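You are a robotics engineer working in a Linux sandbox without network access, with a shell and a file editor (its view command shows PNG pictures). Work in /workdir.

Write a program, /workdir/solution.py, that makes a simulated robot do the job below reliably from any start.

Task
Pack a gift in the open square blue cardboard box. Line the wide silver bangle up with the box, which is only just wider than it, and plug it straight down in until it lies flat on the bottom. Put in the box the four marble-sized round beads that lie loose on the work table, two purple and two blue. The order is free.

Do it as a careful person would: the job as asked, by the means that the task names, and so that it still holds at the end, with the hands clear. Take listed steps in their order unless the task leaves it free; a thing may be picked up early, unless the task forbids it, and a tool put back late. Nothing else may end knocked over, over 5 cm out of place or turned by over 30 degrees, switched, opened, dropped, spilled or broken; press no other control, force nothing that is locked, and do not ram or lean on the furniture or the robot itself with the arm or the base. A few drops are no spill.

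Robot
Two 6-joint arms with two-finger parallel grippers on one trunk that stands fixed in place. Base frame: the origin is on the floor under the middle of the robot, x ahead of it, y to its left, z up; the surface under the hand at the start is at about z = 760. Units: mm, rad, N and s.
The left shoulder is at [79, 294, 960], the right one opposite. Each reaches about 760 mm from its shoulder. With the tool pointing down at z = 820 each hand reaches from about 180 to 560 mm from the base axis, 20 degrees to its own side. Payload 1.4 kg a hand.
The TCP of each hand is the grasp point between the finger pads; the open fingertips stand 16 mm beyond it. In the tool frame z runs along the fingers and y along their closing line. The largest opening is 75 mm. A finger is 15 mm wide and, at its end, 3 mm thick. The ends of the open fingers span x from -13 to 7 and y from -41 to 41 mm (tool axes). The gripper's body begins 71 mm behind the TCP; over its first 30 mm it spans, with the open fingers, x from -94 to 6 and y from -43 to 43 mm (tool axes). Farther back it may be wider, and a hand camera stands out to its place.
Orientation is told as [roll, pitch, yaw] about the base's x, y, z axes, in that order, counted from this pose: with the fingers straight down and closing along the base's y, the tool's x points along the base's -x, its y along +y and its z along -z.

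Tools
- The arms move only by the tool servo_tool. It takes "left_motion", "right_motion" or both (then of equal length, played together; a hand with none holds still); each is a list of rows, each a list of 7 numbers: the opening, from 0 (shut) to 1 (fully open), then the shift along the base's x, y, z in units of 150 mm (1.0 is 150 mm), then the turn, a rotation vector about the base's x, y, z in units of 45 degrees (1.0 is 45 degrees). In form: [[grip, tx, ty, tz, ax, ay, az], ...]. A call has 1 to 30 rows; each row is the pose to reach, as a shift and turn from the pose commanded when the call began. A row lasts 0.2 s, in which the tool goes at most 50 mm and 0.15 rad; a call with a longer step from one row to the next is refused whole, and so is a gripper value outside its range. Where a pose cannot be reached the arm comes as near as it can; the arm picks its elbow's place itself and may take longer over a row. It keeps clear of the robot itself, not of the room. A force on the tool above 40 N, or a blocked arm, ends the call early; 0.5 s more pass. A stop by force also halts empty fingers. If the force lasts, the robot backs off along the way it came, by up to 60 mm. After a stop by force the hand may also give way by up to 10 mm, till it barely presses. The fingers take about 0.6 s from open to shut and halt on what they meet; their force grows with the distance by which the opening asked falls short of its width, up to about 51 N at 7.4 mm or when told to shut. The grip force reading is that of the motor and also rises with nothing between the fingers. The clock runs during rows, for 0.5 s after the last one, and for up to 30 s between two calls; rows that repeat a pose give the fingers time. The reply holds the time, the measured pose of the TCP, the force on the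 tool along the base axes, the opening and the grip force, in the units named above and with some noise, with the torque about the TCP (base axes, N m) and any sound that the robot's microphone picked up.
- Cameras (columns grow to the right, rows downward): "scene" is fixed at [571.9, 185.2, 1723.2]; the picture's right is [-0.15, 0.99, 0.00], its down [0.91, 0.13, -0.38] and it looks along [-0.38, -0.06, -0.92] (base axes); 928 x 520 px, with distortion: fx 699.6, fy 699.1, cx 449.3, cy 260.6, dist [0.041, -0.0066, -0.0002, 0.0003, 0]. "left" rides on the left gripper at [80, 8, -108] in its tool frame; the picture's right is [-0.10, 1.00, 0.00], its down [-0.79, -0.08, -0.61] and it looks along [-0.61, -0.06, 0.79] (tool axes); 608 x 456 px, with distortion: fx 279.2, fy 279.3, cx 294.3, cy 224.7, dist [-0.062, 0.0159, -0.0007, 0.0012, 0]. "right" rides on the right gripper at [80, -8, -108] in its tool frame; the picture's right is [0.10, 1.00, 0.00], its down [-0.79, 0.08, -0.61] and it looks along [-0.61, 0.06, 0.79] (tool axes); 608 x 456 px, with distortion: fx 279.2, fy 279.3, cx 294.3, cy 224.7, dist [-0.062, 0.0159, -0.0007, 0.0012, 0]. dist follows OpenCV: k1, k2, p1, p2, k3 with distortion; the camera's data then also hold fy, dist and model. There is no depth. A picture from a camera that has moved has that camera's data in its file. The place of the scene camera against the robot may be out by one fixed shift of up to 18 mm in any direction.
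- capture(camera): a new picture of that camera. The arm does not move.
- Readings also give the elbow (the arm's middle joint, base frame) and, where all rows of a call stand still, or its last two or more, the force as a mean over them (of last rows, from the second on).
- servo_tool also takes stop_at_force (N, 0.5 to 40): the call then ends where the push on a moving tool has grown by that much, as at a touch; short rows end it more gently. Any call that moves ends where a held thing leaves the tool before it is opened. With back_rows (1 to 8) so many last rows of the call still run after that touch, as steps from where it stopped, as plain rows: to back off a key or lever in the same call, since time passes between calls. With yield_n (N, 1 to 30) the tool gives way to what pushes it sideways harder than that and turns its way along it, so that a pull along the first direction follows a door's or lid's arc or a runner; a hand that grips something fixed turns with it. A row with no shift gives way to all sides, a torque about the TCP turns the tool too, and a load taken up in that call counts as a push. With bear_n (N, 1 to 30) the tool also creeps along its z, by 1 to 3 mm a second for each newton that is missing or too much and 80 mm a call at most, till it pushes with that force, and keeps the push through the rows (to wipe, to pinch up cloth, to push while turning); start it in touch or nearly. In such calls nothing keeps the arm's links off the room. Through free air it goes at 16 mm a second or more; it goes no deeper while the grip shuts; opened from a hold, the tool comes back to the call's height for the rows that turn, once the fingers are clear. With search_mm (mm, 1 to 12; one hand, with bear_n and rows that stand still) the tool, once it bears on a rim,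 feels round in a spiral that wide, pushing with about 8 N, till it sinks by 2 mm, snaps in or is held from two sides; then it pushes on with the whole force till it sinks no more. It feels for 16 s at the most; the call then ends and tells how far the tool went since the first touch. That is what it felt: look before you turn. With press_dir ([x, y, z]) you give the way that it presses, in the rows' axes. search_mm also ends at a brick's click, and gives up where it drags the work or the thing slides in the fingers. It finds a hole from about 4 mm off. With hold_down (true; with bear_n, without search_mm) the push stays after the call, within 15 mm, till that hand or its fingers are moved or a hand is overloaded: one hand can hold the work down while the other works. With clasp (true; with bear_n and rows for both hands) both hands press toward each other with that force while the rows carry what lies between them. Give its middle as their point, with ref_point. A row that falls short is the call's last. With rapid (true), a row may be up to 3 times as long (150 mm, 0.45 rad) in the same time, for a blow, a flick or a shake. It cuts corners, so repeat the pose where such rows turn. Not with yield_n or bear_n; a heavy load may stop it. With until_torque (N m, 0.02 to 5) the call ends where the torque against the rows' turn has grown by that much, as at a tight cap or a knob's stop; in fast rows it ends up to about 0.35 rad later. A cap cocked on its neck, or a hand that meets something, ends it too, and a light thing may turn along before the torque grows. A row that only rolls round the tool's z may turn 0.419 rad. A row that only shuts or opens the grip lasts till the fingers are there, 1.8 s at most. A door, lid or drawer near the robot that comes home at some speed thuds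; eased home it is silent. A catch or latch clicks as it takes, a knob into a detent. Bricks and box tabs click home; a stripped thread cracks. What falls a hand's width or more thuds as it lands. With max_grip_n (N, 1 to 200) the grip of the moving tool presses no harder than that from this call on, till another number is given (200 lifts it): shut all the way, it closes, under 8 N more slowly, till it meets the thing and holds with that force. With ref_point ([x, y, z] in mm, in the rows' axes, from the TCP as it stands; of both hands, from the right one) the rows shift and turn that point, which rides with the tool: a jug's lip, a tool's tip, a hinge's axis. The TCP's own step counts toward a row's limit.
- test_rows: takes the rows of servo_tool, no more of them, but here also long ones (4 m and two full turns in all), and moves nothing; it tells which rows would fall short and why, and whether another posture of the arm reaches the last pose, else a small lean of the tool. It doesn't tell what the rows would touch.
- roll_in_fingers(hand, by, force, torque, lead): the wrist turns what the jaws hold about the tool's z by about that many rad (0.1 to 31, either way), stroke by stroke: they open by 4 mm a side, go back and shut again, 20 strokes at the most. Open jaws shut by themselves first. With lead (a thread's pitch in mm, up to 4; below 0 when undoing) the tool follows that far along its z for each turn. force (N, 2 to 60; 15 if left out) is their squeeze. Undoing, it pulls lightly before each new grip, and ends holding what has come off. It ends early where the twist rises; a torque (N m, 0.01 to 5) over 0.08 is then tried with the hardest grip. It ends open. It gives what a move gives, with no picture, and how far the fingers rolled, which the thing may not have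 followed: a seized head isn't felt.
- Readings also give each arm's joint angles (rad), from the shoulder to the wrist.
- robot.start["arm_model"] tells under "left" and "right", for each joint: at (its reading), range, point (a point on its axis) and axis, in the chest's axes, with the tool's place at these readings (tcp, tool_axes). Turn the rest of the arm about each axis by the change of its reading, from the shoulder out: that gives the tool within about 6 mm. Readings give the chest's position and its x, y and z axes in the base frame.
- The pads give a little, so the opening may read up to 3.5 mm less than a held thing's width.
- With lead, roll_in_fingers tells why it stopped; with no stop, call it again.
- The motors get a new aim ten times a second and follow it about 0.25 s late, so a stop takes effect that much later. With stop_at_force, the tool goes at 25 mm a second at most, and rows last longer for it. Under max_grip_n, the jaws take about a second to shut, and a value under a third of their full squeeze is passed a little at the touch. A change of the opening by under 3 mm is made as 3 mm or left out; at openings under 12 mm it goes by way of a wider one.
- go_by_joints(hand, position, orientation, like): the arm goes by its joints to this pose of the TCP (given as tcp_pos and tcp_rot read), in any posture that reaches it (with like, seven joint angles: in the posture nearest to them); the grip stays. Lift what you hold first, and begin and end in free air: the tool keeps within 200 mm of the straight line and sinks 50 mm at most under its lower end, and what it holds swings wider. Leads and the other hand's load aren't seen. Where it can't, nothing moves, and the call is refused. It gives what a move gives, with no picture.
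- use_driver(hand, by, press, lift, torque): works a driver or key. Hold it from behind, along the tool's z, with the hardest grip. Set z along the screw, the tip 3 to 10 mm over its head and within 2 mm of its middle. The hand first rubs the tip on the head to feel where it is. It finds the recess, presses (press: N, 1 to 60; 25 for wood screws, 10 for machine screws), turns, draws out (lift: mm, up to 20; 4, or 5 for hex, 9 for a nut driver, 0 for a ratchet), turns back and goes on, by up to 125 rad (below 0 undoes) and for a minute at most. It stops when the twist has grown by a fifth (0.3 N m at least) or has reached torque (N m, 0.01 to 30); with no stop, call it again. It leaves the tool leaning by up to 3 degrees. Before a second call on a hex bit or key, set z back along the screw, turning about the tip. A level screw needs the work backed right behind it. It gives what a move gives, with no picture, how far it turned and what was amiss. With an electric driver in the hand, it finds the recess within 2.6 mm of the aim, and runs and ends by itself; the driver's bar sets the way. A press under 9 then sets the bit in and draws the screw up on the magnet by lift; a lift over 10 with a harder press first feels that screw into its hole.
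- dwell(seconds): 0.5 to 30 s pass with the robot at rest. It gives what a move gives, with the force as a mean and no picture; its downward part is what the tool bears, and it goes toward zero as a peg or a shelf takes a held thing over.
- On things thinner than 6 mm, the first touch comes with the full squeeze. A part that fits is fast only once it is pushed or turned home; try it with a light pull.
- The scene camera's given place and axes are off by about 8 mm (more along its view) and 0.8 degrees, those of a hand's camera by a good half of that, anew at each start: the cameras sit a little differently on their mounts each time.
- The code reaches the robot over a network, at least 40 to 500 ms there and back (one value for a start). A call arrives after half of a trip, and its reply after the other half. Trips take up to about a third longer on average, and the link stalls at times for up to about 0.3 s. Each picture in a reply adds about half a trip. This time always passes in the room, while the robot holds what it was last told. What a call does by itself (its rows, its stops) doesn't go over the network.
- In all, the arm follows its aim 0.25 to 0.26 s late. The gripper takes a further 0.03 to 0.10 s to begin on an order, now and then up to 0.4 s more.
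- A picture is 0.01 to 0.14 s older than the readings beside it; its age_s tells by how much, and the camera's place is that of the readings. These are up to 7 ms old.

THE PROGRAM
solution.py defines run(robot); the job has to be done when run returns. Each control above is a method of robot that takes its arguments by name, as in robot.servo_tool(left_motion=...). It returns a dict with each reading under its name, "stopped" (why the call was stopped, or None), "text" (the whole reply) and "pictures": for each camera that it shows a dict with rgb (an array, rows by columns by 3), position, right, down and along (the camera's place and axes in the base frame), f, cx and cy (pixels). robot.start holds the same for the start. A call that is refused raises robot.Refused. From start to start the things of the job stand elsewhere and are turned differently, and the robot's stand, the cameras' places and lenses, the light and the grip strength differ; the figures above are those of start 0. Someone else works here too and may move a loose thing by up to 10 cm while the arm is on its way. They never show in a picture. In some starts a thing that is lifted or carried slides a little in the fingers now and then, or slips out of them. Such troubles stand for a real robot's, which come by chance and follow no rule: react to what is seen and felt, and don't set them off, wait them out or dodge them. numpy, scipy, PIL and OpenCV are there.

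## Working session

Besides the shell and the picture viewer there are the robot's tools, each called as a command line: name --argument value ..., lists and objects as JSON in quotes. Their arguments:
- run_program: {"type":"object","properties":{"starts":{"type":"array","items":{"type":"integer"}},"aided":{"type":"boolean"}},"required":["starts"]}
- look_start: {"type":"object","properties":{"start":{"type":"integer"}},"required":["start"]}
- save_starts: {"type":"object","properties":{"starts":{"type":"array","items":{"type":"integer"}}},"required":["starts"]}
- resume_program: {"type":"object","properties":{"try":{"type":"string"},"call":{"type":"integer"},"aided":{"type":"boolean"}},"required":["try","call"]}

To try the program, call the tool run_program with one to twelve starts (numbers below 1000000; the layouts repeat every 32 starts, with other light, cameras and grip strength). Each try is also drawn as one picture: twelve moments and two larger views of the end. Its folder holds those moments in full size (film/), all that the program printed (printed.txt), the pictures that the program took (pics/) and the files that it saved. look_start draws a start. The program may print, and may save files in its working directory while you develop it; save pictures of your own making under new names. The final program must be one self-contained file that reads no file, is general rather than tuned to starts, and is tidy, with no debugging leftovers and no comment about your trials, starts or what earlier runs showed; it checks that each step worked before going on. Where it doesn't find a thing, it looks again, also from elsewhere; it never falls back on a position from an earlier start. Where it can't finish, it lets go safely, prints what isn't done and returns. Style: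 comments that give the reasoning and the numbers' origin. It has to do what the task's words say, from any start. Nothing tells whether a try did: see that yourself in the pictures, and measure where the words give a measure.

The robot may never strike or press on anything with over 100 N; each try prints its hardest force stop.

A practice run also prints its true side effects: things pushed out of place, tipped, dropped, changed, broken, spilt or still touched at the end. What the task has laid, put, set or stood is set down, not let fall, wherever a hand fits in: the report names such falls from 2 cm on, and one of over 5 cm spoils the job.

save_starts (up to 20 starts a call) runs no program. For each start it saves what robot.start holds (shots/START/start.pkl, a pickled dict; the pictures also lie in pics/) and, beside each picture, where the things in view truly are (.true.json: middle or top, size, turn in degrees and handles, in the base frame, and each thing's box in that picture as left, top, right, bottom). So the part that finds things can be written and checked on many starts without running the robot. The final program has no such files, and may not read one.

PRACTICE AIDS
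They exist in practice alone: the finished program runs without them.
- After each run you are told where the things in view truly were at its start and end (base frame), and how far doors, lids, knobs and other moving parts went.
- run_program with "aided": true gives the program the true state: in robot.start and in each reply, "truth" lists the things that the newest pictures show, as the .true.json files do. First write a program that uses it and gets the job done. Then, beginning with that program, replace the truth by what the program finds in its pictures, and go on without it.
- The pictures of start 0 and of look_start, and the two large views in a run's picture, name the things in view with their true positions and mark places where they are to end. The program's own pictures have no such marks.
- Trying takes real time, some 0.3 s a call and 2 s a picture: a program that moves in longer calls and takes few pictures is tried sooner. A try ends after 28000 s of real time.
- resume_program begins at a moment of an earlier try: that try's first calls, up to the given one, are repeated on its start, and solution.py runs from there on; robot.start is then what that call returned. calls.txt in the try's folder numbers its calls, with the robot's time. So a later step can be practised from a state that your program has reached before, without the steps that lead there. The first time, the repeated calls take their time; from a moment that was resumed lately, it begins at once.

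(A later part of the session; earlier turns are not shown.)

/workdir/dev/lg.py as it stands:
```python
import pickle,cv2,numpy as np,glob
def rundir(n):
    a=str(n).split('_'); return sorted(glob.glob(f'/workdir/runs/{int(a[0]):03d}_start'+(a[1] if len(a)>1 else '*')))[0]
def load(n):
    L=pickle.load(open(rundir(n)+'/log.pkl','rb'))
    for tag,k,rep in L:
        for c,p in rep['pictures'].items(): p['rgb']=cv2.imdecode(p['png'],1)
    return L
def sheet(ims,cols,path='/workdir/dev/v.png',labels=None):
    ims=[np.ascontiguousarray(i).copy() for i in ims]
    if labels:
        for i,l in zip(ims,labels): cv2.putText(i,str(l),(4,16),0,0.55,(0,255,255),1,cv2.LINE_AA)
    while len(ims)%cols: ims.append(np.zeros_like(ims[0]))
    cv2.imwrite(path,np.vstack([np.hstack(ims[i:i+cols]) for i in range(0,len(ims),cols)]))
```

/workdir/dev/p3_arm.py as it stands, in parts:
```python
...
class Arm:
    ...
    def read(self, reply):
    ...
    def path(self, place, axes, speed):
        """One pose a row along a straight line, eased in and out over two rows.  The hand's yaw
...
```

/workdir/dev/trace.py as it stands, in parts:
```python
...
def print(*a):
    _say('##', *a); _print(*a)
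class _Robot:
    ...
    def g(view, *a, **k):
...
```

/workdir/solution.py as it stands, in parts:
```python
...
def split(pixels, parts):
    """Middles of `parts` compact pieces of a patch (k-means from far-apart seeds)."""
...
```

View /workdir/dev/v.png

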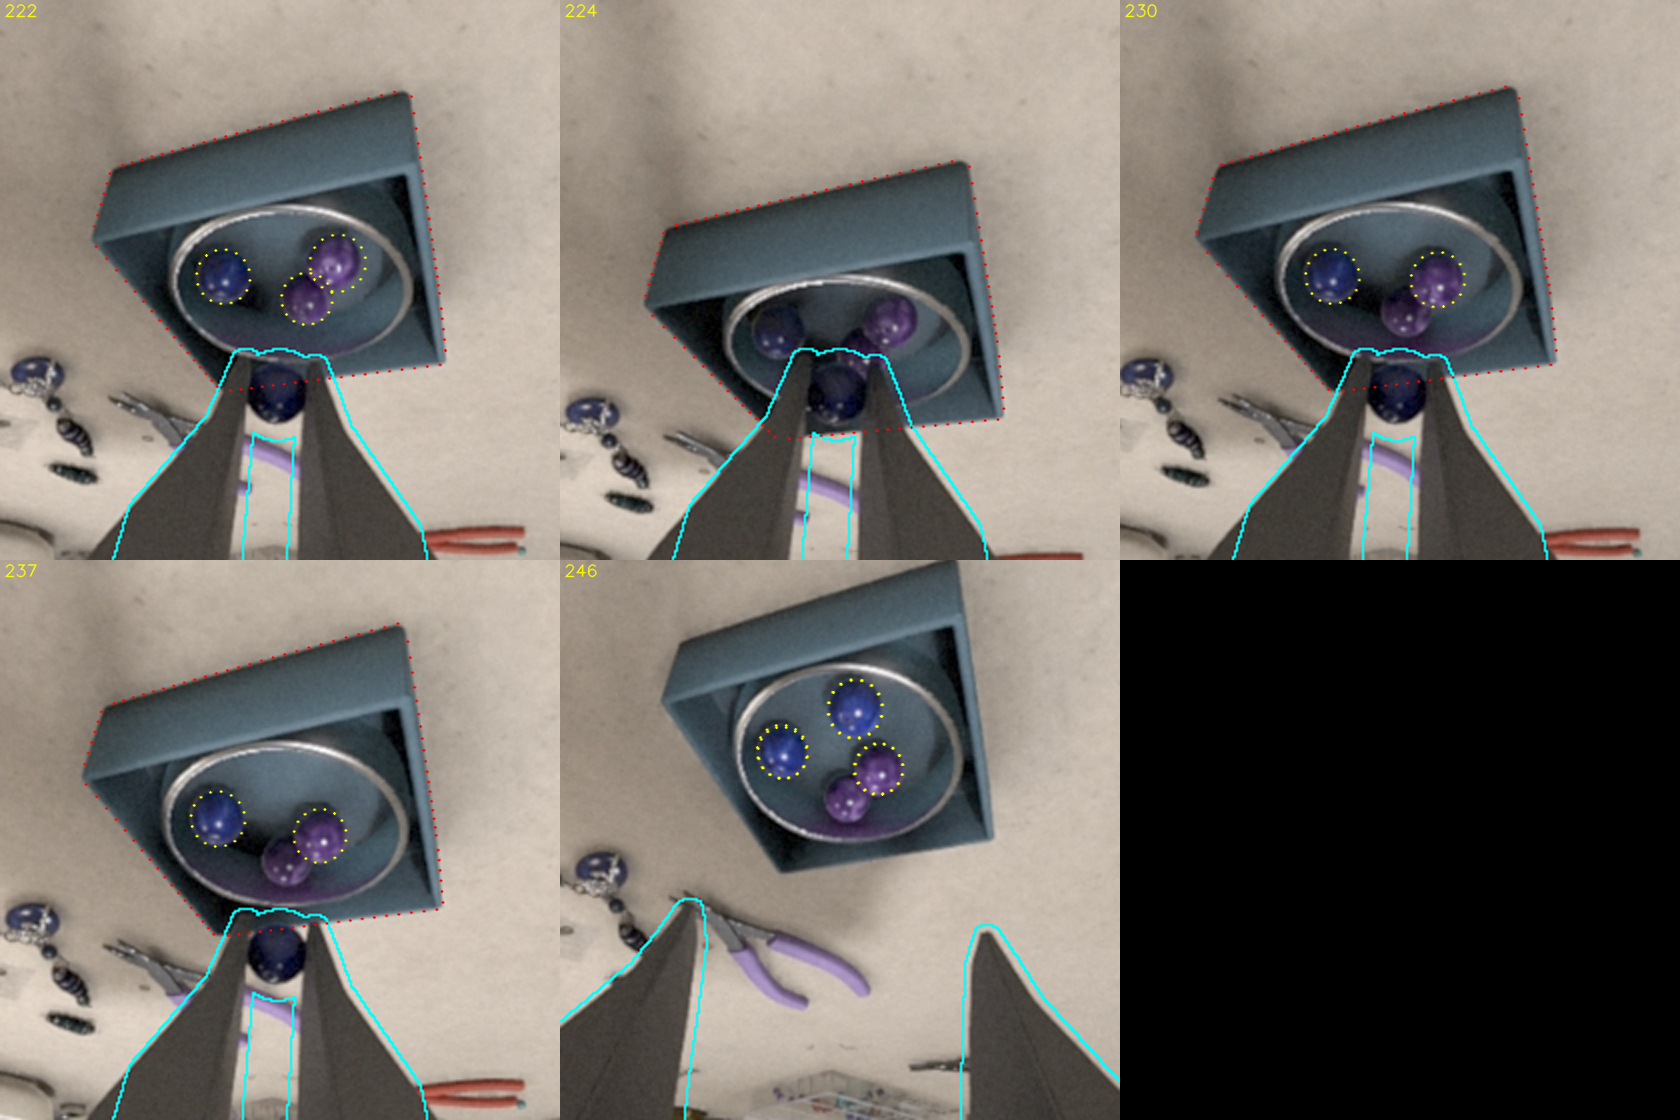

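```bash
cd /workdir/dev && cat j3.py; python3 j3.py 20_42 right 219 241
```

```text
"""per-joint command vs reading, from a trace log"""
import sys,pickle
from lg import rundir
exec(open('p1_head.py').read()+open('p2_vision.py').read()+open('p3_arm.py').read())
np.set_printoptions(precision=1,suppress=True,linewidth=220)
def series(run,side):
    L=pickle.load(open(rundir(run)+'/trace.pkl','rb'))['log']; st=L[0][1]; ch=Chain(st,side)
    def read(r):
        j=np.array(r[f'{side}_joint angles'])[ch.used]; return ch.solve(np.array(r[f'{side}_tcp_pos']),ch.forward(j,AS_READ)[1],AS_READ,j)[0]
    q=read(st); c=q.copy(); out=[]
    for e in L[1:]:
        if e[0]!='servo_tool' or f'{side}_motion' not in e[2]: continue
        p,A,_=ch.forward(c,AS_READ); cs=[c]
        for r in e[2][f'{side}_motion']: cs.append(ch.solve(p+150*np.array(r[1:4]),turn(np.array(r[4:])*45*DEG)@A,AS_READ,cs[-1])[0])
        q2=read(e[3]); out.append(dict(n=e[1],c0=c,c=cs[-1],cs=cs,q0=q,q=q2,stop=e[3]['stopped'],F=e[3][f'{side}_force'],t=e[3]['t'],ch=ch)); q=q2; c=q if e[3]['stopped'] else cs[-1]
    return out
if __name__=='__main__':
    for o in series(sys.argv[1],sys.argv[2]):
        if int(sys.argv[3])<=o['n']<=int(sys.argv[4]):
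            f=lambda v:' '.join('%6.1f'%x for x in v*1000)
            print('%3d dc'%o['n'],f(o['c']-o['c0']),' dq',f(o['q']-o['q0']),' c-q',f(o['c']-o['q']),'STOP' if o['stop'] else '')
219 dc    0.0    0.0    0.0    0.0    0.0    0.0  dq    0.2   -1.5    1.8   -3.3    2.7   -1.8  c-q    0.5   -3.4    1.0    0.6    0.7    1.9 
220 dc    1.9 -118.0  -72.2  182.3   -4.5    4.1  dq    0.9 -103.8  -67.7  176.5   -2.9    0.9  c-q    1.5  -17.6   -3.5    6.4   -1.0    5.1 
221 dc  206.8  637.4 -1012.0  135.4   -1.0  -11.7  dq  205.7  614.1 -1018.2  144.1   -1.9   -3.3  c-q    2.5    5.7    2.7   -2.3   -0.1   -3.3 
223 dc    0.4  -24.4   79.7  -68.8    6.2    0.1  dq    0.2   -3.3   66.1  -55.8    2.1   -2.8  c-q    2.8  -15.4   16.4  -15.4    4.1   -0.3 
225 dc   -6.7   71.4   44.5  -96.0   -9.9    7.3  dq   -4.8   22.2   37.5 -144.7   -3.8    3.2  c-q    0.9   33.8   23.4   33.3   -2.0    3.8 
226 dc   -1.3  -38.5  -16.4  -39.3    3.6   -2.4  dq   -0.3   -2.5    2.1   -6.5   -1.1   -2.0  c-q   -0.1   -2.2    4.9    0.6    2.6    3.4 
227 dc   -2.0   86.1 -288.4  292.5   -5.5   -8.4  dq   -0.8   74.3 -275.9  285.6   -0.4   -1.9  c-q   -1.4    9.5   -7.7    7.5   -2.4   -3.2 
228 dc   13.3 -101.0  163.3  -79.3    9.7   15.0  dq    5.6  -72.7  154.3  -67.6    0.2    5.6  c-q    6.3  -18.8    1.4   -4.1    7.0    6.3 
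229 dc    2.2   -1.6  -18.8   11.3    1.4    0.9  dq    4.1   -3.4  -11.1    6.5   -0.3    0.2  c-q    4.4  -16.9   -6.4    0.6    8.8    6.9 
231 dc   -4.1  -48.0  165.8 -113.7    2.8   -0.8  dq   -1.2  -42.7  146.2 -101.5    4.9    1.9  c-q    1.4  -22.3   13.1  -11.5    6.6    4.2 
233 dc   -3.6   70.0   48.6 -100.1   -8.7   -9.0  dq   -0.2   19.7   34.3 -106.0    0.8   -3.3  c-q   -1.9   28.1   27.4   -5.6   -2.8   -1.4 
234 dc    4.0  -36.3  -24.0    1.3    6.4    3.3  dq    1.8   -3.6    4.3   -6.8    1.5    0.9  c-q    0.3   -4.6   -1.0    2.4    2.1    1.0 
235 dc   -2.0   27.6 -174.3  201.8   -5.4    5.5  dq   -3.6    8.1 -157.3  193.2   -7.2    0.5  c-q    1.8   14.8  -18.0   11.0    3.9    6.0 
236 dc    4.6    7.2  -11.6    6.3    6.4   -4.9  dq    3.3   12.9  -28.3   15.4   10.1    0.2  c-q    3.2    9.1   -1.2    1.9    0.2    0.9 
238 dc   -5.2  -65.1  162.9 -110.0   -5.9   -3.8  dq   -1.2  -38.7  156.6 -101.9   -3.1   -1.2  c-q   -0.8  -17.3    5.1   -6.2   -2.6   -1.7 
240 dc   -3.2   73.2   41.6  -95.2   -5.5   -1.1  dq   -1.1   29.4   38.4  -69.8   -1.6    1.8  c-q   -3.0   26.6    8.3  -31.6   -6.5   -4.7 
241 dc    4.9  -31.7   -6.6   29.4    7.9    6.6  dq    0.8   -2.4    0.5   -0.1   -0.5   -2.1  c-q    1.1   -2.7    1.2   -2.0    1.9    4.0 
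```

```bash
cd /workdir/dev && cat > boxpath.py <<'E'
import sys,pickle
from lg import rundir
for run in sys.argv[1:]:
    L=pickle.load(open(rundir(run)+'/trace.pkl','rb'))['log']; last=None; out=[]
    for e in L[1:]:
        if e[0]=='capture':
            for t in e[3].get('truth') or []:
                if 'gift' in t['name']:
                    c=(int(t['centre'][0]),int(t['centre'][1]),int(t['yaw']))
                    if last is None or max(abs(a-b) for a,b in zip(c,last))>1: out.append('%d:%s'%(e[1],c)); last=c
    print(run,' '.join(out).replace(', ',','))
E
python3 boxpath.py 20_38 20_39 20_40 20_41 20_42 20_43; python3 tt.py 20_39 150 160 gift,lapis,amethyst | cut -c1-230
```

```text
20_38 3:(489,11,-121) 35:(484,10,-121) 46:(489,3,-119) 61:(492,4,-119) 74:(494,4,-119) 102:(496,4,-119) 118:(498,4,-120) 145:(495,5,-120) 197:(495,7,-120)
20_39 3:(360,-37,-1) 40:(361,-35,-1) 51:(361,-33,-1) 162:(375,-19,-10)
20_40 3:(453,53,113) 31:(453,55,114) 128:(455,63,115)
20_41 3:(512,-90,17) 67:(505,-87,17) 69:(499,-81,17) 82:(496,-81,14) 129:(497,-79,15) 211:(499,-83,15)
20_42 3:(500,28,152) 40:(495,27,151) 53:(494,22,151) 67:(496,24,152) 80:(497,22,151) 93:(499,22,151) 120:(501,21,150) 208:(501,25,150)
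20_43 3:(333,-83,129) 37:(325,-82,129) 39:(316,-83,129) 104:(323,-87,124)
[151] t=177 r to [362.5 -19.6 822.9] rpy [0 -10 42.4] err [-0.3 -1 -1.9] F [-0.1, 0.0, -3.3] w 14.8
[152] t=178 r to [354 -29.4 822.9] rpy [0 -10 42.4] err [-0.4 0.4 -1.3] F [4.1, 4.7, -1.1] w 14.8
[153] right TRUE box(362,-33,773/0) bea(377,-36,772/60) bea(353,-16,772/41) bea(360,-30,809/1) bea(351,-43,772/0) | Box [358.5 -29.2 761.8] yaw 85.1 lean [-0.1 -0] 1.00 | Bead [347.5 -38.2 773.8] | Bead [374.4 -32.8 773.8] | Bead 
[154] t=179 r to [361.7 -23.7 808.7] rpy [0 -10 42.4] err [-0.5 0.3 0.7] F [-4.8, -2.4, -0.3] w 14.8
[155] right TRUE box(362,-33,773/0) bea(377,-36,772/60) bea(353,-16,772/41) bea(367,-24,798/1) bea(351,-43,772/0) | Box [358 -29.1 761.1] yaw 85.1 lean [0 0.2] 1.00
[156] t=181 r to [361.3 -23.5 774.1] rpy [0 -10 42.4] err [0.1 0.2 8.5] F [-0.2, 0.6, 6.1] w 14.8
## bead set at [6.1 8.3 -20.6] for [6 8 0]
[158] t=184 r opening 22 -> 21.9 force 0.1 moved [-2 -1.6 0.4] F [-2.3, -1.5, 0.7]
[159] t=185 r to [359.4 -24.8 824.1] rpy [-0 -9.5 42.6] err [-0.8 -1.3 -0.7] F [1.1, -0.1, -2.7] w 21.9
[160] t=186 r opening 75 -> 75.0 force 0.1 moved [0.4 0.7 0.9] F [0.3, 0.1, -1.6]
```

```bash
cd /workdir/dev && tail -14 ../runs/020_start39/calls.txt | cut -c1-200; python3 tt.py 20_39 160 164 gift,lapis,amethyst | cut -c1-330; echo; python3 tt.py 20_43 96 104 gift,lapis,amethyst | cut -c1-230; echo; python3 tt.py 20_40 113 128 gift,lapis,amethyst | cut -c1-230
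```

```text
150 175.1 s servo_tool
151 176.7 s servo_tool
152 177.7 s servo_tool
153 177.8 s capture
154 179.2 s servo_tool
155 179.2 s capture
156 181.4 s servo_tool
157 182.2 s servo_tool
158 183.5 s servo_tool
159 185.1 s servo_tool
160 186.3 s servo_tool
161 187.5 s servo_tool
162 187.6 s capture
163 192.8 s servo_tool
[160] t=186 r opening 75 -> 75.0 force 0.1 moved [0.4 0.7 0.9] F [0.3, 0.1, -1.6]
[161] t=188 r to [358.1 -28.9 851.1] rpy [0 -10 42.3] err [-0.1 1.4 0.5] F [5.2, 4.6, -2.0] w 75.0
[162] right TRUE box(375,-19,773/0) bea(390,-36,772/72) bea(368,2,772/82) bea(390,-9,772/58) bea(376,-18,772/96) | None | Box [372.6 -15.3 762.4] yaw 76.2 lean [0 0.4] 0.98 | Bead [387.1 -34.7 774.5] | Bead [390.1 -6 774.5] | Bead [374.4 -13.9 774.5] | Bead [368.1 7.4 774.5]
## seen 4 packed 4
[163] t=193 r to [240 -515 950] rpy [0 0 -50] err [0.1 0.8 0.4] F [-3.3, 3.7, -2.5] w 75.0

[96] t=166 r to [327 -85.2 771.5] rpy [0 -10 39.5] err [-0.2 0.4 7.8] F [-0.5, -0.1, 7.4] w 15.1
## bead set at [11.9 6.6 -21.6] for [12 6 0]
[98] t=168 r opening 22 -> 22.0 force 0.1 moved [-0.5 0.7 0.2] F [-0.5, -0.1, 0.6]
[99] t=170 r to [326.4 -83.9 821.6] rpy [0 -10.1 39.3] err [-0.3 -0.2 -1.2] F [-0.3, -0.6, -2.9] w 22.0
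[102] t=173 r opening 34 -> 33.8 force 0.0 moved [0.2 -0.3 0.8] F [-0.1, -0.3, -2.4]
[103] t=175 r to [348.3 -257.2 830.1] rpy [0 -10 8.4] err [0.1 -0.6 1.4] F [4.1, 0.8, -2.3] w 33.8
[104] right TRUE box(323,-87,773/0) bea(329,-79,772/47) bea(261,298,768/3) bea(347,-251,768/0) bea(440,-124,768/0) | Bead [346 -254.2 766.6] | Bead [331.2 -84.3 766.6] | Bead [438.1 -132.7 766.6]

[113] right TRUE box(454,56,773/0) bea(305,-223,768/0) bea(468,47,772/9) bea(456,-183,768/0) bea(441,65,772/2) | Bead [303 -225.1 765.6]
[114] t=169 r opening 0 -> 15.0 force 15.8 moved [-0.6 0.4 -0] F [1.4, 0.3, -0.1]
[115] t=171 r to [299.4 -226.2 819.5] rpy [-0 -10 15.9] err [1.2 0.2 2] F [4.6, 0.3, -1.7] w 15.0
[116] t=176 r to [456 44.2 820.4] rpy [0 -25 41] err [1 -0.7 0] F [4.5, 2.3, 0.8] w 15.0
[117] right TRUE box(454,56,773/0) bea(460,53,813/16) bea(468,47,772/9) bea(456,-183,768/0) bea(441,65,772/2) | Box [457.8 52.4 757.5] yaw 26.8 lean [-1.3 0.4] 0.87 | Bead [445 60.3 769] | Bead [473.6 44.1 769]
[118] t=178 r to [460.1 60.9 802.7] rpy [0 -25 41] err [0.3 -0.8 1.1] F [-4.7, -4.9, 0.6] w 15.0
[119] right TRUE box(454,56,773/0) bea(462,70,797/17) bea(468,47,772/9) bea(456,-183,768/0) bea(441,65,772/2) | Box [458.1 50.3 758.7] yaw 27.2 lean [1.3 -0.3] 1.00
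[120] t=181 r to [462.4 58.2 771] rpy [0 -25 41] err [1 2.5 10.5] F [-5.8, -4.8, 3.1] w 15.0
## bead set at [8 15.2 -18.7] for [8 12 0]
[122] t=183 r opening 22 -> 22.0 force 0.1 moved [0.4 -0.5 -0.2] F [-2.6, -2.2, -0.2]
[123] t=184 r to [462.8 60.9 822.4] rpy [-0.3 -25.5 41.2] err [0 -0.8 -3.7] F [-1.6, 0.1, -1.5] w 22.0
[126] t=186 r opening 34 -> 34.0 force 0.0 moved [-0.1 0.5 1.1] F [2.0, 2.4, -0.6]
[127] t=189 r to [459.1 -189.6 839.2] rpy [-0 -10 15.5] err [-0.4 1.2 0.8] F [1.3, 1.1, -0.9] w 34.0
[128] right TRUE box(455,63,773/0) bea(464,76,772/37) bea(471,46,772/42) bea(456,-183,768/0) bea(437,64,772/34) | Bead [455 -186.9 767.4] | Bead [459.1 96 767.4] | Bead [449.7 79.9 767.4] | Bead [458.5 52.4 767.4]
```

```bash
cd /workdir/dev && python3 show.py 20_39 153 155 162 -r -n 3 -z 2 150 20 430 300
```

```text
(no output)
```

View /workdir/dev/v.png

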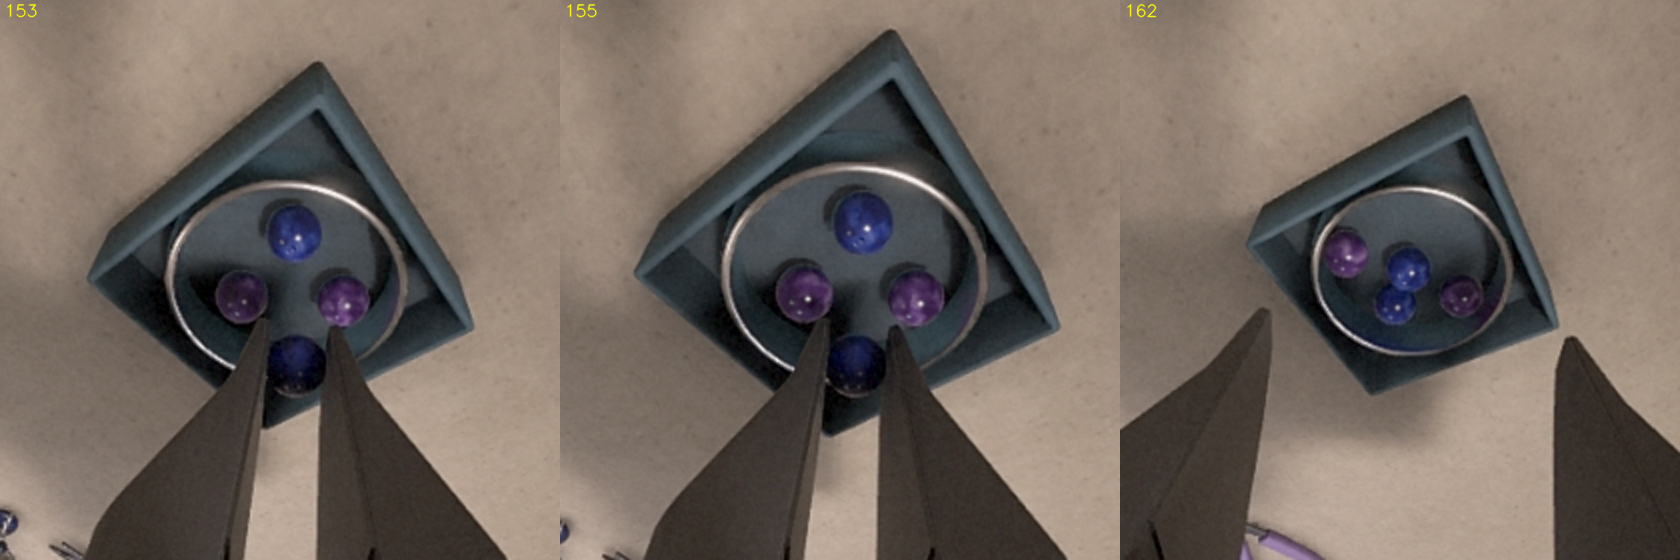

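```bash
cd /workdir/dev && python3 - <<'E'
import pickle
from lg import rundir
L=pickle.load(open(rundir('20_39')+'/trace.pkl','rb'))['log']
calls=[e[2] for e in L[1:] if e[0]=='servo_tool' and 156<=e[1]<=161]
src='CALLS=%r\n'%calls+'''
def run(robot):
    for k in CALLS:
        r=robot.servo_tool(**k)
        c=robot.capture(camera='right')
        print(len(k['right_motion']), r['right_tcp_pos'], r['right_force'], r['right_width'], ' '.join('%s(%d,%d,%d/%d/%d)' % (t['name'].split()[-1][:3], *t['centre'], t.get('tilt', 0), t['yaw']) for t in c['truth'] if any(w in t['name'] for w in ('gift','large'))))
'''
open('../solution.py','w').write(src)
E
```

```text
(no output)
```

resume_program --try "020_start39" --call 155 --aided true

```text
start 39: the program ran to its end; ended at 188 s after 12 calls; force stops 0; side effects: none; picture: runs/022_start39/film.png
truly, at the start (base frame, mm): silver bangle middle [425.0, 197.0, 769.0], turned -160.0 degrees; gift box middle [360.0, -37.0, 773.0], turned -1.0 degrees; large amethyst bead middle [357.0, -112.0, 768.0], turned -134.0 degrees; large amethyst bead middle [455.0, 306.0, 768.0], turned -79.0 degrees; large lapis bead middle [328.0, -175.0, 768.0], turned -144.0 degrees; large lapis bead middle [364.0, -180.0, 768.0], turned 100.0 degrees; round pendant blank middle [566.0, -82.0, 761.0], turned -90.0 degrees; round-nose pliers handle middle [589.0, -265.0, 764.0], turned to -0.0 degrees (shut 17.0, open 0.0); round-nose pliers middle [613.0, -292.0, 764.0], turned 28.0 degrees; peacock pendant middle [588.0, -2.0, 766.0], turned -90.0 degrees; stone bead link middle [609.0, -18.0, 764.0], turned -90.0 degrees; steel bench block middle [590.0, 520.0, 769.0], turned -84.0 degrees; copper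 disc middle [565.0, 585.0, 761.0], turned -90.0 degrees; wire-wrapped silk bead middle [626.0, -43.0, 765.0], turned -91.0 degrees; stone bead link middle [639.0, -68.0, 764.0], turned 174.0 degrees; stone bead link middle [609.0, 13.0, 764.0], turned 90.0 degrees
truly, at the end (base frame, mm): silver bangle middle [376.0, -14.0, 773.0], turned 160.0 degrees; gift box middle [376.0, -15.0, 773.0], turned -9.0 degrees; large amethyst bead middle [398.0, -21.0, 772.0], turned -27.0 degrees; large amethyst bead middle [368.0, 8.0, 772.0], turned -173.0 degrees; large lapis bead middle [391.0, 4.0, 772.0], turned 54.0 degrees; large lapis bead middle [368.0, -21.0, 772.0], turned 104.0 degrees; round pendant blank middle [566.0, -82.0, 761.0], turned -90.0 degrees; peacock pendant middle [588.0, -2.0, 766.0], turned -90.0 degrees; stone bead link middle [609.0, -18.0, 764.0], turned -90.0 degrees; chain-nose pliers middle [580.0, 97.0, 764.0], turned -90.0 degrees; wire-wrapped silk bead middle [626.0, -43.0, 765.0], turned -91.0 degrees; wire-wrapped silk bead middle [633.0, 34.0, 765.0], turned -128.0 degrees; stone bead link middle [639.0, -68.0, 764.0], turned 174.0 degrees; chain-nose pliers handle middle [616.0, 105.0, 764.0], turned to -0.0 degrees (shut 17.0, open 0.0); stone bead link middle [653.0, 50.0, 764.0], turned 45.0 degrees; wire-wrapped silk bead middle [663.0, -79.0, 765.0], turned -39.0 degrees
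truly, parts that move: round-nose pliers handle turns from 17 (shut) to 0 (open) degrees: -0 at the start, -0 to -0 on the way, -0 at the end; flat-nose pliers handle turns from 17 (shut) to 0 (open) degrees: -0 at the start, -0 to -0 on the way, -0 at the end; chain-nose pliers handle turns from 17 (shut) to 0 (open) degrees: -0 at the start, -0 to -0 on the way, -0 at the end
7 [361.4, -22.6, 782.9] [-0.3, 0.5, 5.7] 14.8 box(362,-33,773/0/-1) bea(384,-40,772/94/-70) bea(350,-12,772/40/-149) bea(368,-24,772/1/-127) bea(351,-43,772/0/120)
1 [361.0, -21.7, 783.9] [0.7, -0.2, -0.6] 14.8 box(362,-33,773/0/-1) bea(384,-40,772/94/-70) bea(350,-12,772/40/-149) bea(368,-24,772/1/-127) bea(351,-43,772/0/120)
1 [361.2, -22.5, 783.7] [0.0, 0.1, -0.3] 21.9 box(376,-13,773/0/-9) bea(398,-19,772/132/-26) bea(369,9,772/58/-172) bea(392,5,772/103/54) bea(369,-19,772/36/105)
5 [357.9, -25.3, 823.5] [-3.2, -2.4, -2.2] 21.9 box(376,-15,773/0/-9) bea(398,-21,772/132/-27) bea(368,8,772/58/-173) bea(391,4,772/102/54) bea(368,-21,772/36/104)
1 [358.6, -25.3, 824.2] [-0.6, 0.4, -2.1] 74.7 box(376,-15,773/0/-9) bea(398,-21,772/132/-27) bea(368,8,772/58/-173) bea(391,4,772/102/54) bea(368,-21,772/36/104)
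2 [359.0, -27.3, 852.5] [3.1, 4.3, -2.6] 74.7 box(376,-15,773/0/-9) bea(398,-21,772/132/-27) bea(368,8,772/58/-173) bea(391,4,772/102/54) bea(368,-21,772/36/104)
```

```bash
cd /workdir/dev && python3 - <<'E'
import pickle
from lg import rundir
L=pickle.load(open(rundir('20_39')+'/trace.pkl','rb'))['log']
calls=[e[2] for e in L[1:] if e[0]=='servo_tool' and 156<=e[1]<=159]
print(calls[2])
calls.insert(2,dict(right_motion=[[0,0,0,2/150,0,0,0],[0,0,0,4/150,0,0,0]]))
src='CALLS=%r\n'%calls+'''
def run(robot):
    for k in CALLS:
        r=robot.servo_tool(**k)
        c=robot.capture(camera='right')
        print(len(k['right_motion']), r['right_tcp_pos'], r['right_force'], r['right_width'], ' '.join('%s(%d,%d,%d/%d/%d)' % (t['name'].split()[-1][:3], *t['centre'], t.get('tilt', 0), t['yaw']) for t in c['truth'] if any(w in t['name'] for w in ('gift','large'))))
'''
open('../solution.py','w').write(src)
E
```

```text
{'right_motion': [[0.2906666666666667, 0.0, 0.0, 0.0, 0.0, 0.0, 0.0]]}
```

resume_program --try "020_start39" --call 155 --aided true

```text
start 39: the program ran to its end; ended at 187 s after 10 calls; force stops 0; side effects: none; picture: runs/023_start39/film.png
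truly, at the start (base frame, mm): silver bangle middle [425.0, 197.0, 769.0], turned -160.0 degrees; gift box middle [360.0, -37.0, 773.0], turned -1.0 degrees; large amethyst bead middle [357.0, -112.0, 768.0], turned -134.0 degrees; large amethyst bead middle [455.0, 306.0, 768.0], turned -79.0 degrees; large lapis bead middle [328.0, -175.0, 768.0], turned -144.0 degrees; large lapis bead middle [364.0, -180.0, 768.0], turned 100.0 degrees; round pendant blank middle [566.0, -82.0, 761.0], turned -90.0 degrees; round-nose pliers handle middle [589.0, -265.0, 764.0], turned to -0.0 degrees (shut 17.0, open 0.0); round-nose pliers middle [613.0, -292.0, 764.0], turned 28.0 degrees; peacock pendant middle [588.0, -2.0, 766.0], turned -90.0 degrees; stone bead link middle [609.0, -18.0, 764.0], turned -90.0 degrees; steel bench block middle [590.0, 520.0, 769.0], turned -84.0 degrees; copper disc middle [565.0, 585.0, 761.0], turned -90.0 degrees; wire-wrapped silk bead middle [626.0, -43.0, 765.0], turned -91.0 degrees; stone bead link middle [639.0, -68.0, 764.0], turned 174.0 degrees; stone bead link middle [609.0, 13.0, 764.0], turned 90.0 degrees
truly, at the end (base frame, mm): silver bangle middle [372.0, -17.0, 773.0], turned 164.0 degrees; gift box middle [372.0, -17.0, 773.0], turned -5.0 degrees; large amethyst bead middle [393.0, -27.0, 772.0], turned -52.0 degrees; large amethyst bead middle [363.0, 4.0, 772.0], turned -162.0 degrees; large lapis bead middle [373.0, -16.0, 772.0], turned -132.0 degrees; large lapis bead middle [362.0, -30.0, 772.0], turned 112.0 degrees; round pendant blank middle [566.0, -82.0, 761.0], turned -90.0 degrees; peacock pendant middle [588.0, -2.0, 766.0], turned -90.0 degrees; stone bead link middle [609.0, -18.0, 764.0],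 turned -90.0 degrees; stone bead link middle [609.0, 13.0, 764.0], turned 90.0 degrees; chain-nose pliers middle [580.0, 97.0, 764.0], turned -90.0 degrees; wire-wrapped silk bead middle [626.0, -43.0, 765.0], turned -91.0 degrees; wire-wrapped silk bead middle [633.0, 34.0, 765.0], turned -128.0 degrees; stone bead link middle [639.0, -68.0, 764.0], turned 174.0 degrees; chain-nose pliers handle middle [616.0, 105.0, 764.0], turned to -0.0 degrees (shut 17.0, open 0.0); lobster clasp middle [659.0, -6.0, 762.0], turned -32.0 degrees
truly, parts that move: round-nose pliers handle turns from 17 (shut) to 0 (open) degrees: -0 at the start, -0 to -0 on the way, -0 at the end; chain-nose pliers handle turns from 17 (shut) to 0 (open) degrees: -0 at the start, -0 to -0 on the way, -0 at the end
7 [361.3, -22.6, 782.6] [-0.4, 0.5, 6.0] 14.8 box(362,-33,773/0/-1) bea(384,-40,772/94/-70) bea(350,-12,772/40/-149) bea(368,-24,772/1/-127) bea(351,-43,772/0/120)
1 [360.6, -21.5, 783.7] [0.6, 0.9, -0.4] 14.8 box(362,-33,773/0/-1) bea(384,-41,772/94/-70) bea(350,-12,772/40/-149) bea(368,-24,772/1/-127) bea(351,-43,772/0/120)
2 [359.7, -24.0, 784.0] [0.1, 0.8, -1.5] 14.8 box(362,-33,773/0/-1) bea(384,-41,772/94/-70) bea(350,-12,772/40/-149) bea(366,-26,772/1/-127) bea(351,-43,772/0/120)
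1 [359.6, -24.1, 784.1] [1.2, 2.2, -1.9] 21.9 box(372,-17,773/0/-5) bea(393,-27,772/102/-52) bea(363,4,772/63/-162) bea(373,-16,772/52/-132) bea(362,-30,772/24/112)
5 [359.5, -24.0, 828.2] [1.5, 1.9, -2.5] 21.9 box(372,-17,773/0/-5) bea(393,-27,772/102/-52) bea(363,4,772/63/-162) bea(373,-16,772/52/-132) bea(362,-30,772/24/112)
```

```bash
cd /workdir/dev && python3 - <<'E'
import pickle
from lg import rundir
L=pickle.load(open(rundir('20_39')+'/trace.pkl','rb'))['log']
calls=[e[2] for e in L[1:] if e[0]=='servo_tool' and 156<=e[1]<=159]
calls[2]=dict(right_motion=[[w/75,0,0,0,0,0,0] for w in (12,12,15.5,15.5,19)])
for r in calls[3]['right_motion']: r[0]=19/75
src='CALLS=%r\n'%calls+'''
def run(robot):
    for k in CALLS:
        r=robot.servo_tool(**k)
        c=robot.capture(camera='right')
        print(len(k['right_motion']), r['t'], r['right_tcp_pos'], r['right_force'], r['right_width'], ' '.join('%s(%d,%d,%d/%d/%d)' % (t['name'].split()[-1][:3], *t['centre'], t.get('tilt', 0), t['yaw']) for t in c['truth'] if any(w in t['name'] for w in ('gift','large'))))
'''
open('../solution.py','w').write(src)
E
```

```text
(no output)
```

resume_program --try "020_start39" --call 155 --aided true

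```text
start 39: the program ran to its end; ended at 186 s after 8 calls; force stops 0; side effects: none; picture: runs/024_start39/film.png
truly, at the start (base frame, mm): silver bangle middle [425.0, 197.0, 769.0], turned -160.0 degrees; gift box middle [360.0, -37.0, 773.0], turned -1.0 degrees; large amethyst bead middle [357.0, -112.0, 768.0], turned -134.0 degrees; large amethyst bead middle [455.0, 306.0, 768.0], turned -79.0 degrees; large lapis bead middle [328.0, -175.0, 768.0], turned -144.0 degrees; large lapis bead middle [364.0, -180.0, 768.0], turned 100.0 degrees; round pendant blank middle [566.0, -82.0, 761.0], turned -90.0 degrees; round-nose pliers handle middle [589.0, -265.0, 764.0], turned to -0.0 degrees (shut 17.0, open 0.0); round-nose pliers middle [613.0, -292.0, 764.0], turned 28.0 degrees; peacock pendant middle [588.0, -2.0, 766.0], turned -90.0 degrees; stone bead link middle [609.0, -18.0, 764.0], turned -90.0 degrees; steel bench block middle [590.0, 520.0, 769.0], turned -84.0 degrees; copper disc middle [565.0, 585.0, 761.0], turned -90.0 degrees; wire-wrapped silk bead middle [626.0, -43.0, 765.0], turned -91.0 degrees; stone bead link middle [639.0, -68.0, 764.0], turned 174.0 degrees; stone bead link middle [609.0, 13.0, 764.0], turned 90.0 degrees
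truly, at the end (base frame, mm): silver bangle middle [361.0, -32.0, 773.0], turned 168.0 degrees; gift box middle [361.0, -32.0, 773.0], turned -1.0 degrees; large amethyst bead middle [383.0, -39.0, 772.0], turned -70.0 degrees; large amethyst bead middle [350.0, -11.0, 772.0], turned -148.0 degrees; large lapis bead middle [368.0, -24.0, 772.0], turned -127.0 degrees; large lapis bead middle [351.0, -43.0, 772.0], turned 119.0 degrees; round pendant blank middle [566.0, -82.0, 761.0], turned -90.0 degrees; peacock pendant middle [588.0, -2.0, 766.0], turned -90.0 degrees; stone bead link middle [609.0, -18.0, 764.0], turned -90.0 degrees; stone bead link middle [609.0, 13.0, 764.0], turned 90.0 degrees; chain-nose pliers middle [580.0, 97.0, 764.0], turned -90.0 degrees; wire-wrapped silk bead middle [626.0, -43.0, 765.0], turned -91.0 degrees; wire-wrapped silk bead middle [633.0, 34.0, 765.0], turned -128.0 degrees; stone bead link middle [639.0, -68.0, 764.0], turned 174.0 degrees; chain-nose pliers handle middle [616.0, 105.0, 764.0], turned to -0.0 degrees (shut 17.0, open 0.0); lobster clasp middle [659.0, -6.0, 762.0], turned -32.0 degrees
truly, parts that move: round-nose pliers handle turns from 17 (shut) to 0 (open) degrees: -0 at the start, -0 to -0 on the way, -0 at the end; chain-nose pliers handle turns from 17 (shut) to 0 (open) degrees: -0 at the start, -0 to -0 on the way, -0 at the end
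7 181.3 [361.3, -22.6, 782.6] [-0.4, 0.5, 6.0] 14.8 box(362,-33,773/0/-1) bea(384,-40,772/94/-70) bea(350,-12,772/40/-149) bea(368,-24,772/1/-127) bea(351,-43,772/0/120)
1 182.3 [361.4, -22.5, 783.6] [0.3, 1.3, -0.4] 14.8 box(362,-33,773/0/-1) bea(384,-40,772/94/-70) bea(350,-12,772/40/-149) bea(368,-24,772/1/-127) bea(351,-43,772/0/120)
5 184.2 [361.1, -22.2, 783.4] [-1.1, -0.5, 0.0] 18.8 box(361,-32,773/0/-1) bea(383,-39,772/91/-70) bea(350,-11,772/39/-148) bea(368,-24,772/5/-127) bea(351,-43,772/4/119)
5 186.1 [358.7, -25.8, 824.1] [-0.5, 0.5, -2.9] 18.8 box(361,-32,773/0/-1) bea(383,-39,772/91/-70) bea(350,-11,772/39/-148) bea(368,-24,772/5/-127) bea(351,-43,772/4/119)
```

```bash
cd /workdir/dev && cat > shv.py <<'E'
import sys,pickle,re,glob,os,numpy as np
from scipy.spatial.transform import Rotation as R
for d in sorted(glob.glob('../runs/*')):
    name=os.path.basename(d)
    if not int(sys.argv[1])<=int(name[:3])<=int(sys.argv[2]) or not os.path.exists(d+'/trace.pkl'): continue
    T={e[1]:e[3].get('truth') or [] for e in pickle.load(open(d+'/trace.pkl','rb'))['log'][1:] if e[0]=='capture'}
    L=open(d+'/trace.txt').read().split('\n')
    for i,l in enumerate(L):
        if l.startswith('## shove'):
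            n=[int(re.match(r'\[(\d+)',x).group(1)) for x in L[:i] if 'capture' in x][-1]
            mv=[x for x in L[:i] if ' to [' in x][-1]
            dv=np.array(re.search(r' d \[(.*?)\]',mv).group(1).split(),float)
            b=[t for t in T[n] if 'bangle' in t['name']][0]; g=[t for t in T[n] if 'gift' in t['name']][0]
            ways=[np.array([np.cos(a),np.sin(a)]) for a in np.radians(g['yaw']+45+90*np.arange(4))]
            way=max(ways,key=lambda w:w@dv[:2]); off=np.array(b['centre'][:2])-g['centre'][:2]; t=np.radians(b['tilt'])
            print(name,l[3:],'| true along %.1f across %.1f h %.1f'%(off@way-9*np.sin(t),off@[-way[1],way[0]],b['centre'][2]-9*np.cos(t)-786), 'way',np.round(np.degrees(np.arctan2(way[1],way[0]))), mv.split()[2])
E
python3 shv.py 16 21
```

```text
016_start0 shove moved 5.8 along 3.2 across 0.5 height 2.0 | true along 3.1 across 0.1 h 2.3 way 67.0 l
016_start2 shove moved 5.3 along 2.2 across -0.2 height -1.4 | true along 1.9 across -0.6 h -1.7 way -157.0 l
017_start2 shove moved 4.0 along 3.0 across -0.0 height 1.4 | true along 2.3 across 0.3 h 2.3 way -157.0 l
017_start3 shove moved 0.2 along 4.2 across 1.2 height -0.1 | true along 1.4 across -0.5 h -0.7 way 154.0 r
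017_start3 shove moved 1.1 along 4.3 across 1.6 height -0.4 | true along 1.9 across 0.9 h -1.7 way 154.0 r
017_start4 shove moved 4.9 along 2.8 across -0.5 height -0.9 | true along 1.4 across 0.1 h -1.7 way -148.0 l
017_start5 shove moved 5.3 along 3.0 across -2.0 height 0.4 | true along 2.0 across 0.5 h -1.7 way -142.0 l
018_start2 shove moved 6.3 along 0.9 across -0.9 height -2.1 | true along -1.3 across -0.4 h -2.7 way -157.0 l
018_start6 shove moved 4.7 along 2.3 across -1.0 height -0.5 | true along 1.8 across 0.0 h -0.7 way -166.0 l
018_start7 shove moved 5.0 along 2.8 across 0.3 height 1.0 | true along 2.8 across -0.6 h 0.3 way 44.0 l
018_start8 shove moved 5.6 along 1.8 across 1.7 height -0.4 | true along 2.2 across -0.7 h -0.7 way 73.0 l
019_start10 shove moved 4.9 along 2.1 across -0.9 height -1.7 | true along 1.0 across 0.1 h -2.7 way -163.0 l
019_start11 shove moved 4.6 along 2.5 across -0.4 height -1.5 | true along 1.8 across -0.6 h -1.7 way 174.0 l
019_start12 shove moved 4.2 along 2.9 across -0.6 height -3.0 | true along 1.0 across -0.4 h -3.8 way -173.0 l
019_start13 shove moved 4.1 along 3.0 across 0.7 height -0.0 | true along 2.6 across -0.6 h -0.7 way 97.0 l
019_start14 shove moved 4.9 along 2.4 across -0.5 height 0.3 | true along 1.3 across 0.0 h -0.7 way -147.0 l
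019_start15 shove moved 6.5 along 0.6 across 2.5 height -2.3 | true along -1.2 across 0.9 h -2.7 way 96.0 l
019_start15 shove moved 6.9 along 0.6 across 2.5 height -2.3 | true along -1.2 across 0.9 h -2.7 way 96.0 l
019_start9 shove moved 7.4 along -0.4 across 2.7 height -2.2 | true along -1.8 across 1.4 h -2.7 way 152.0 r
019_start9 shove moved 8.8 along -0.5 across 2.2 height -2.4 | true along -1.8 across 1.4 h -1.7 way 152.0 r
020_start38 shove moved 5.1 along 1.6 across 0.1 height -0.5 | true along -2.6 across 3.2 h -2.7 way -166.0 l
020_start39 shove moved 3.9 along 3.3 across 0.0 height 1.5 | true along 2.9 across 0.8 h 0.2 way 44.0 l
020_start40 shove moved 4.6 along 0.2 across 1.9 height -0.2 | true along 0.4 across -1.2 h -1.7 way 69.0 l
020_start41 shove moved 9.1 along -0.7 across 2.8 height -3.2 | true along -1.8 across 1.4 h -3.7 way 152.0 r
020_start41 shove moved 8.7 along -0.6 across 2.6 height -3.3 | true along -0.9 across 1.8 h -3.7 way 152.0 r
020_start42 shove moved 5.2 along 2.8 across -1.4 height -3.2 | true along 0.7 across 0.1 h -3.7 way -164.0 l
020_start43 shove moved 9.3 along -0.9 across -2.8 height -1.9 | true along -1.0 across -2.9 h -0.7 way 174.0 l
020_start43 shove moved 9.2 along -1.5 across -3.2 height -0.4 | true along -2.1 across -2.0 h 1.3 way 174.0 l
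021_start34 shove moved 6.1 along 1.3 across -0.7 height -2.1 | true along 1.0 across -0.3 h -2.7 way -157.0 l
021_start38 shove moved 7.5 along 0.3 across -1.7 height -0.9 | true along -3.8 across 2.4 h -3.7 way -166.0 l
021_start42 shove moved 5.8 along 1.6 across -1.2 height -2.8 | true along -0.4 across -0.6 h -3.7 way -163.0 l
```

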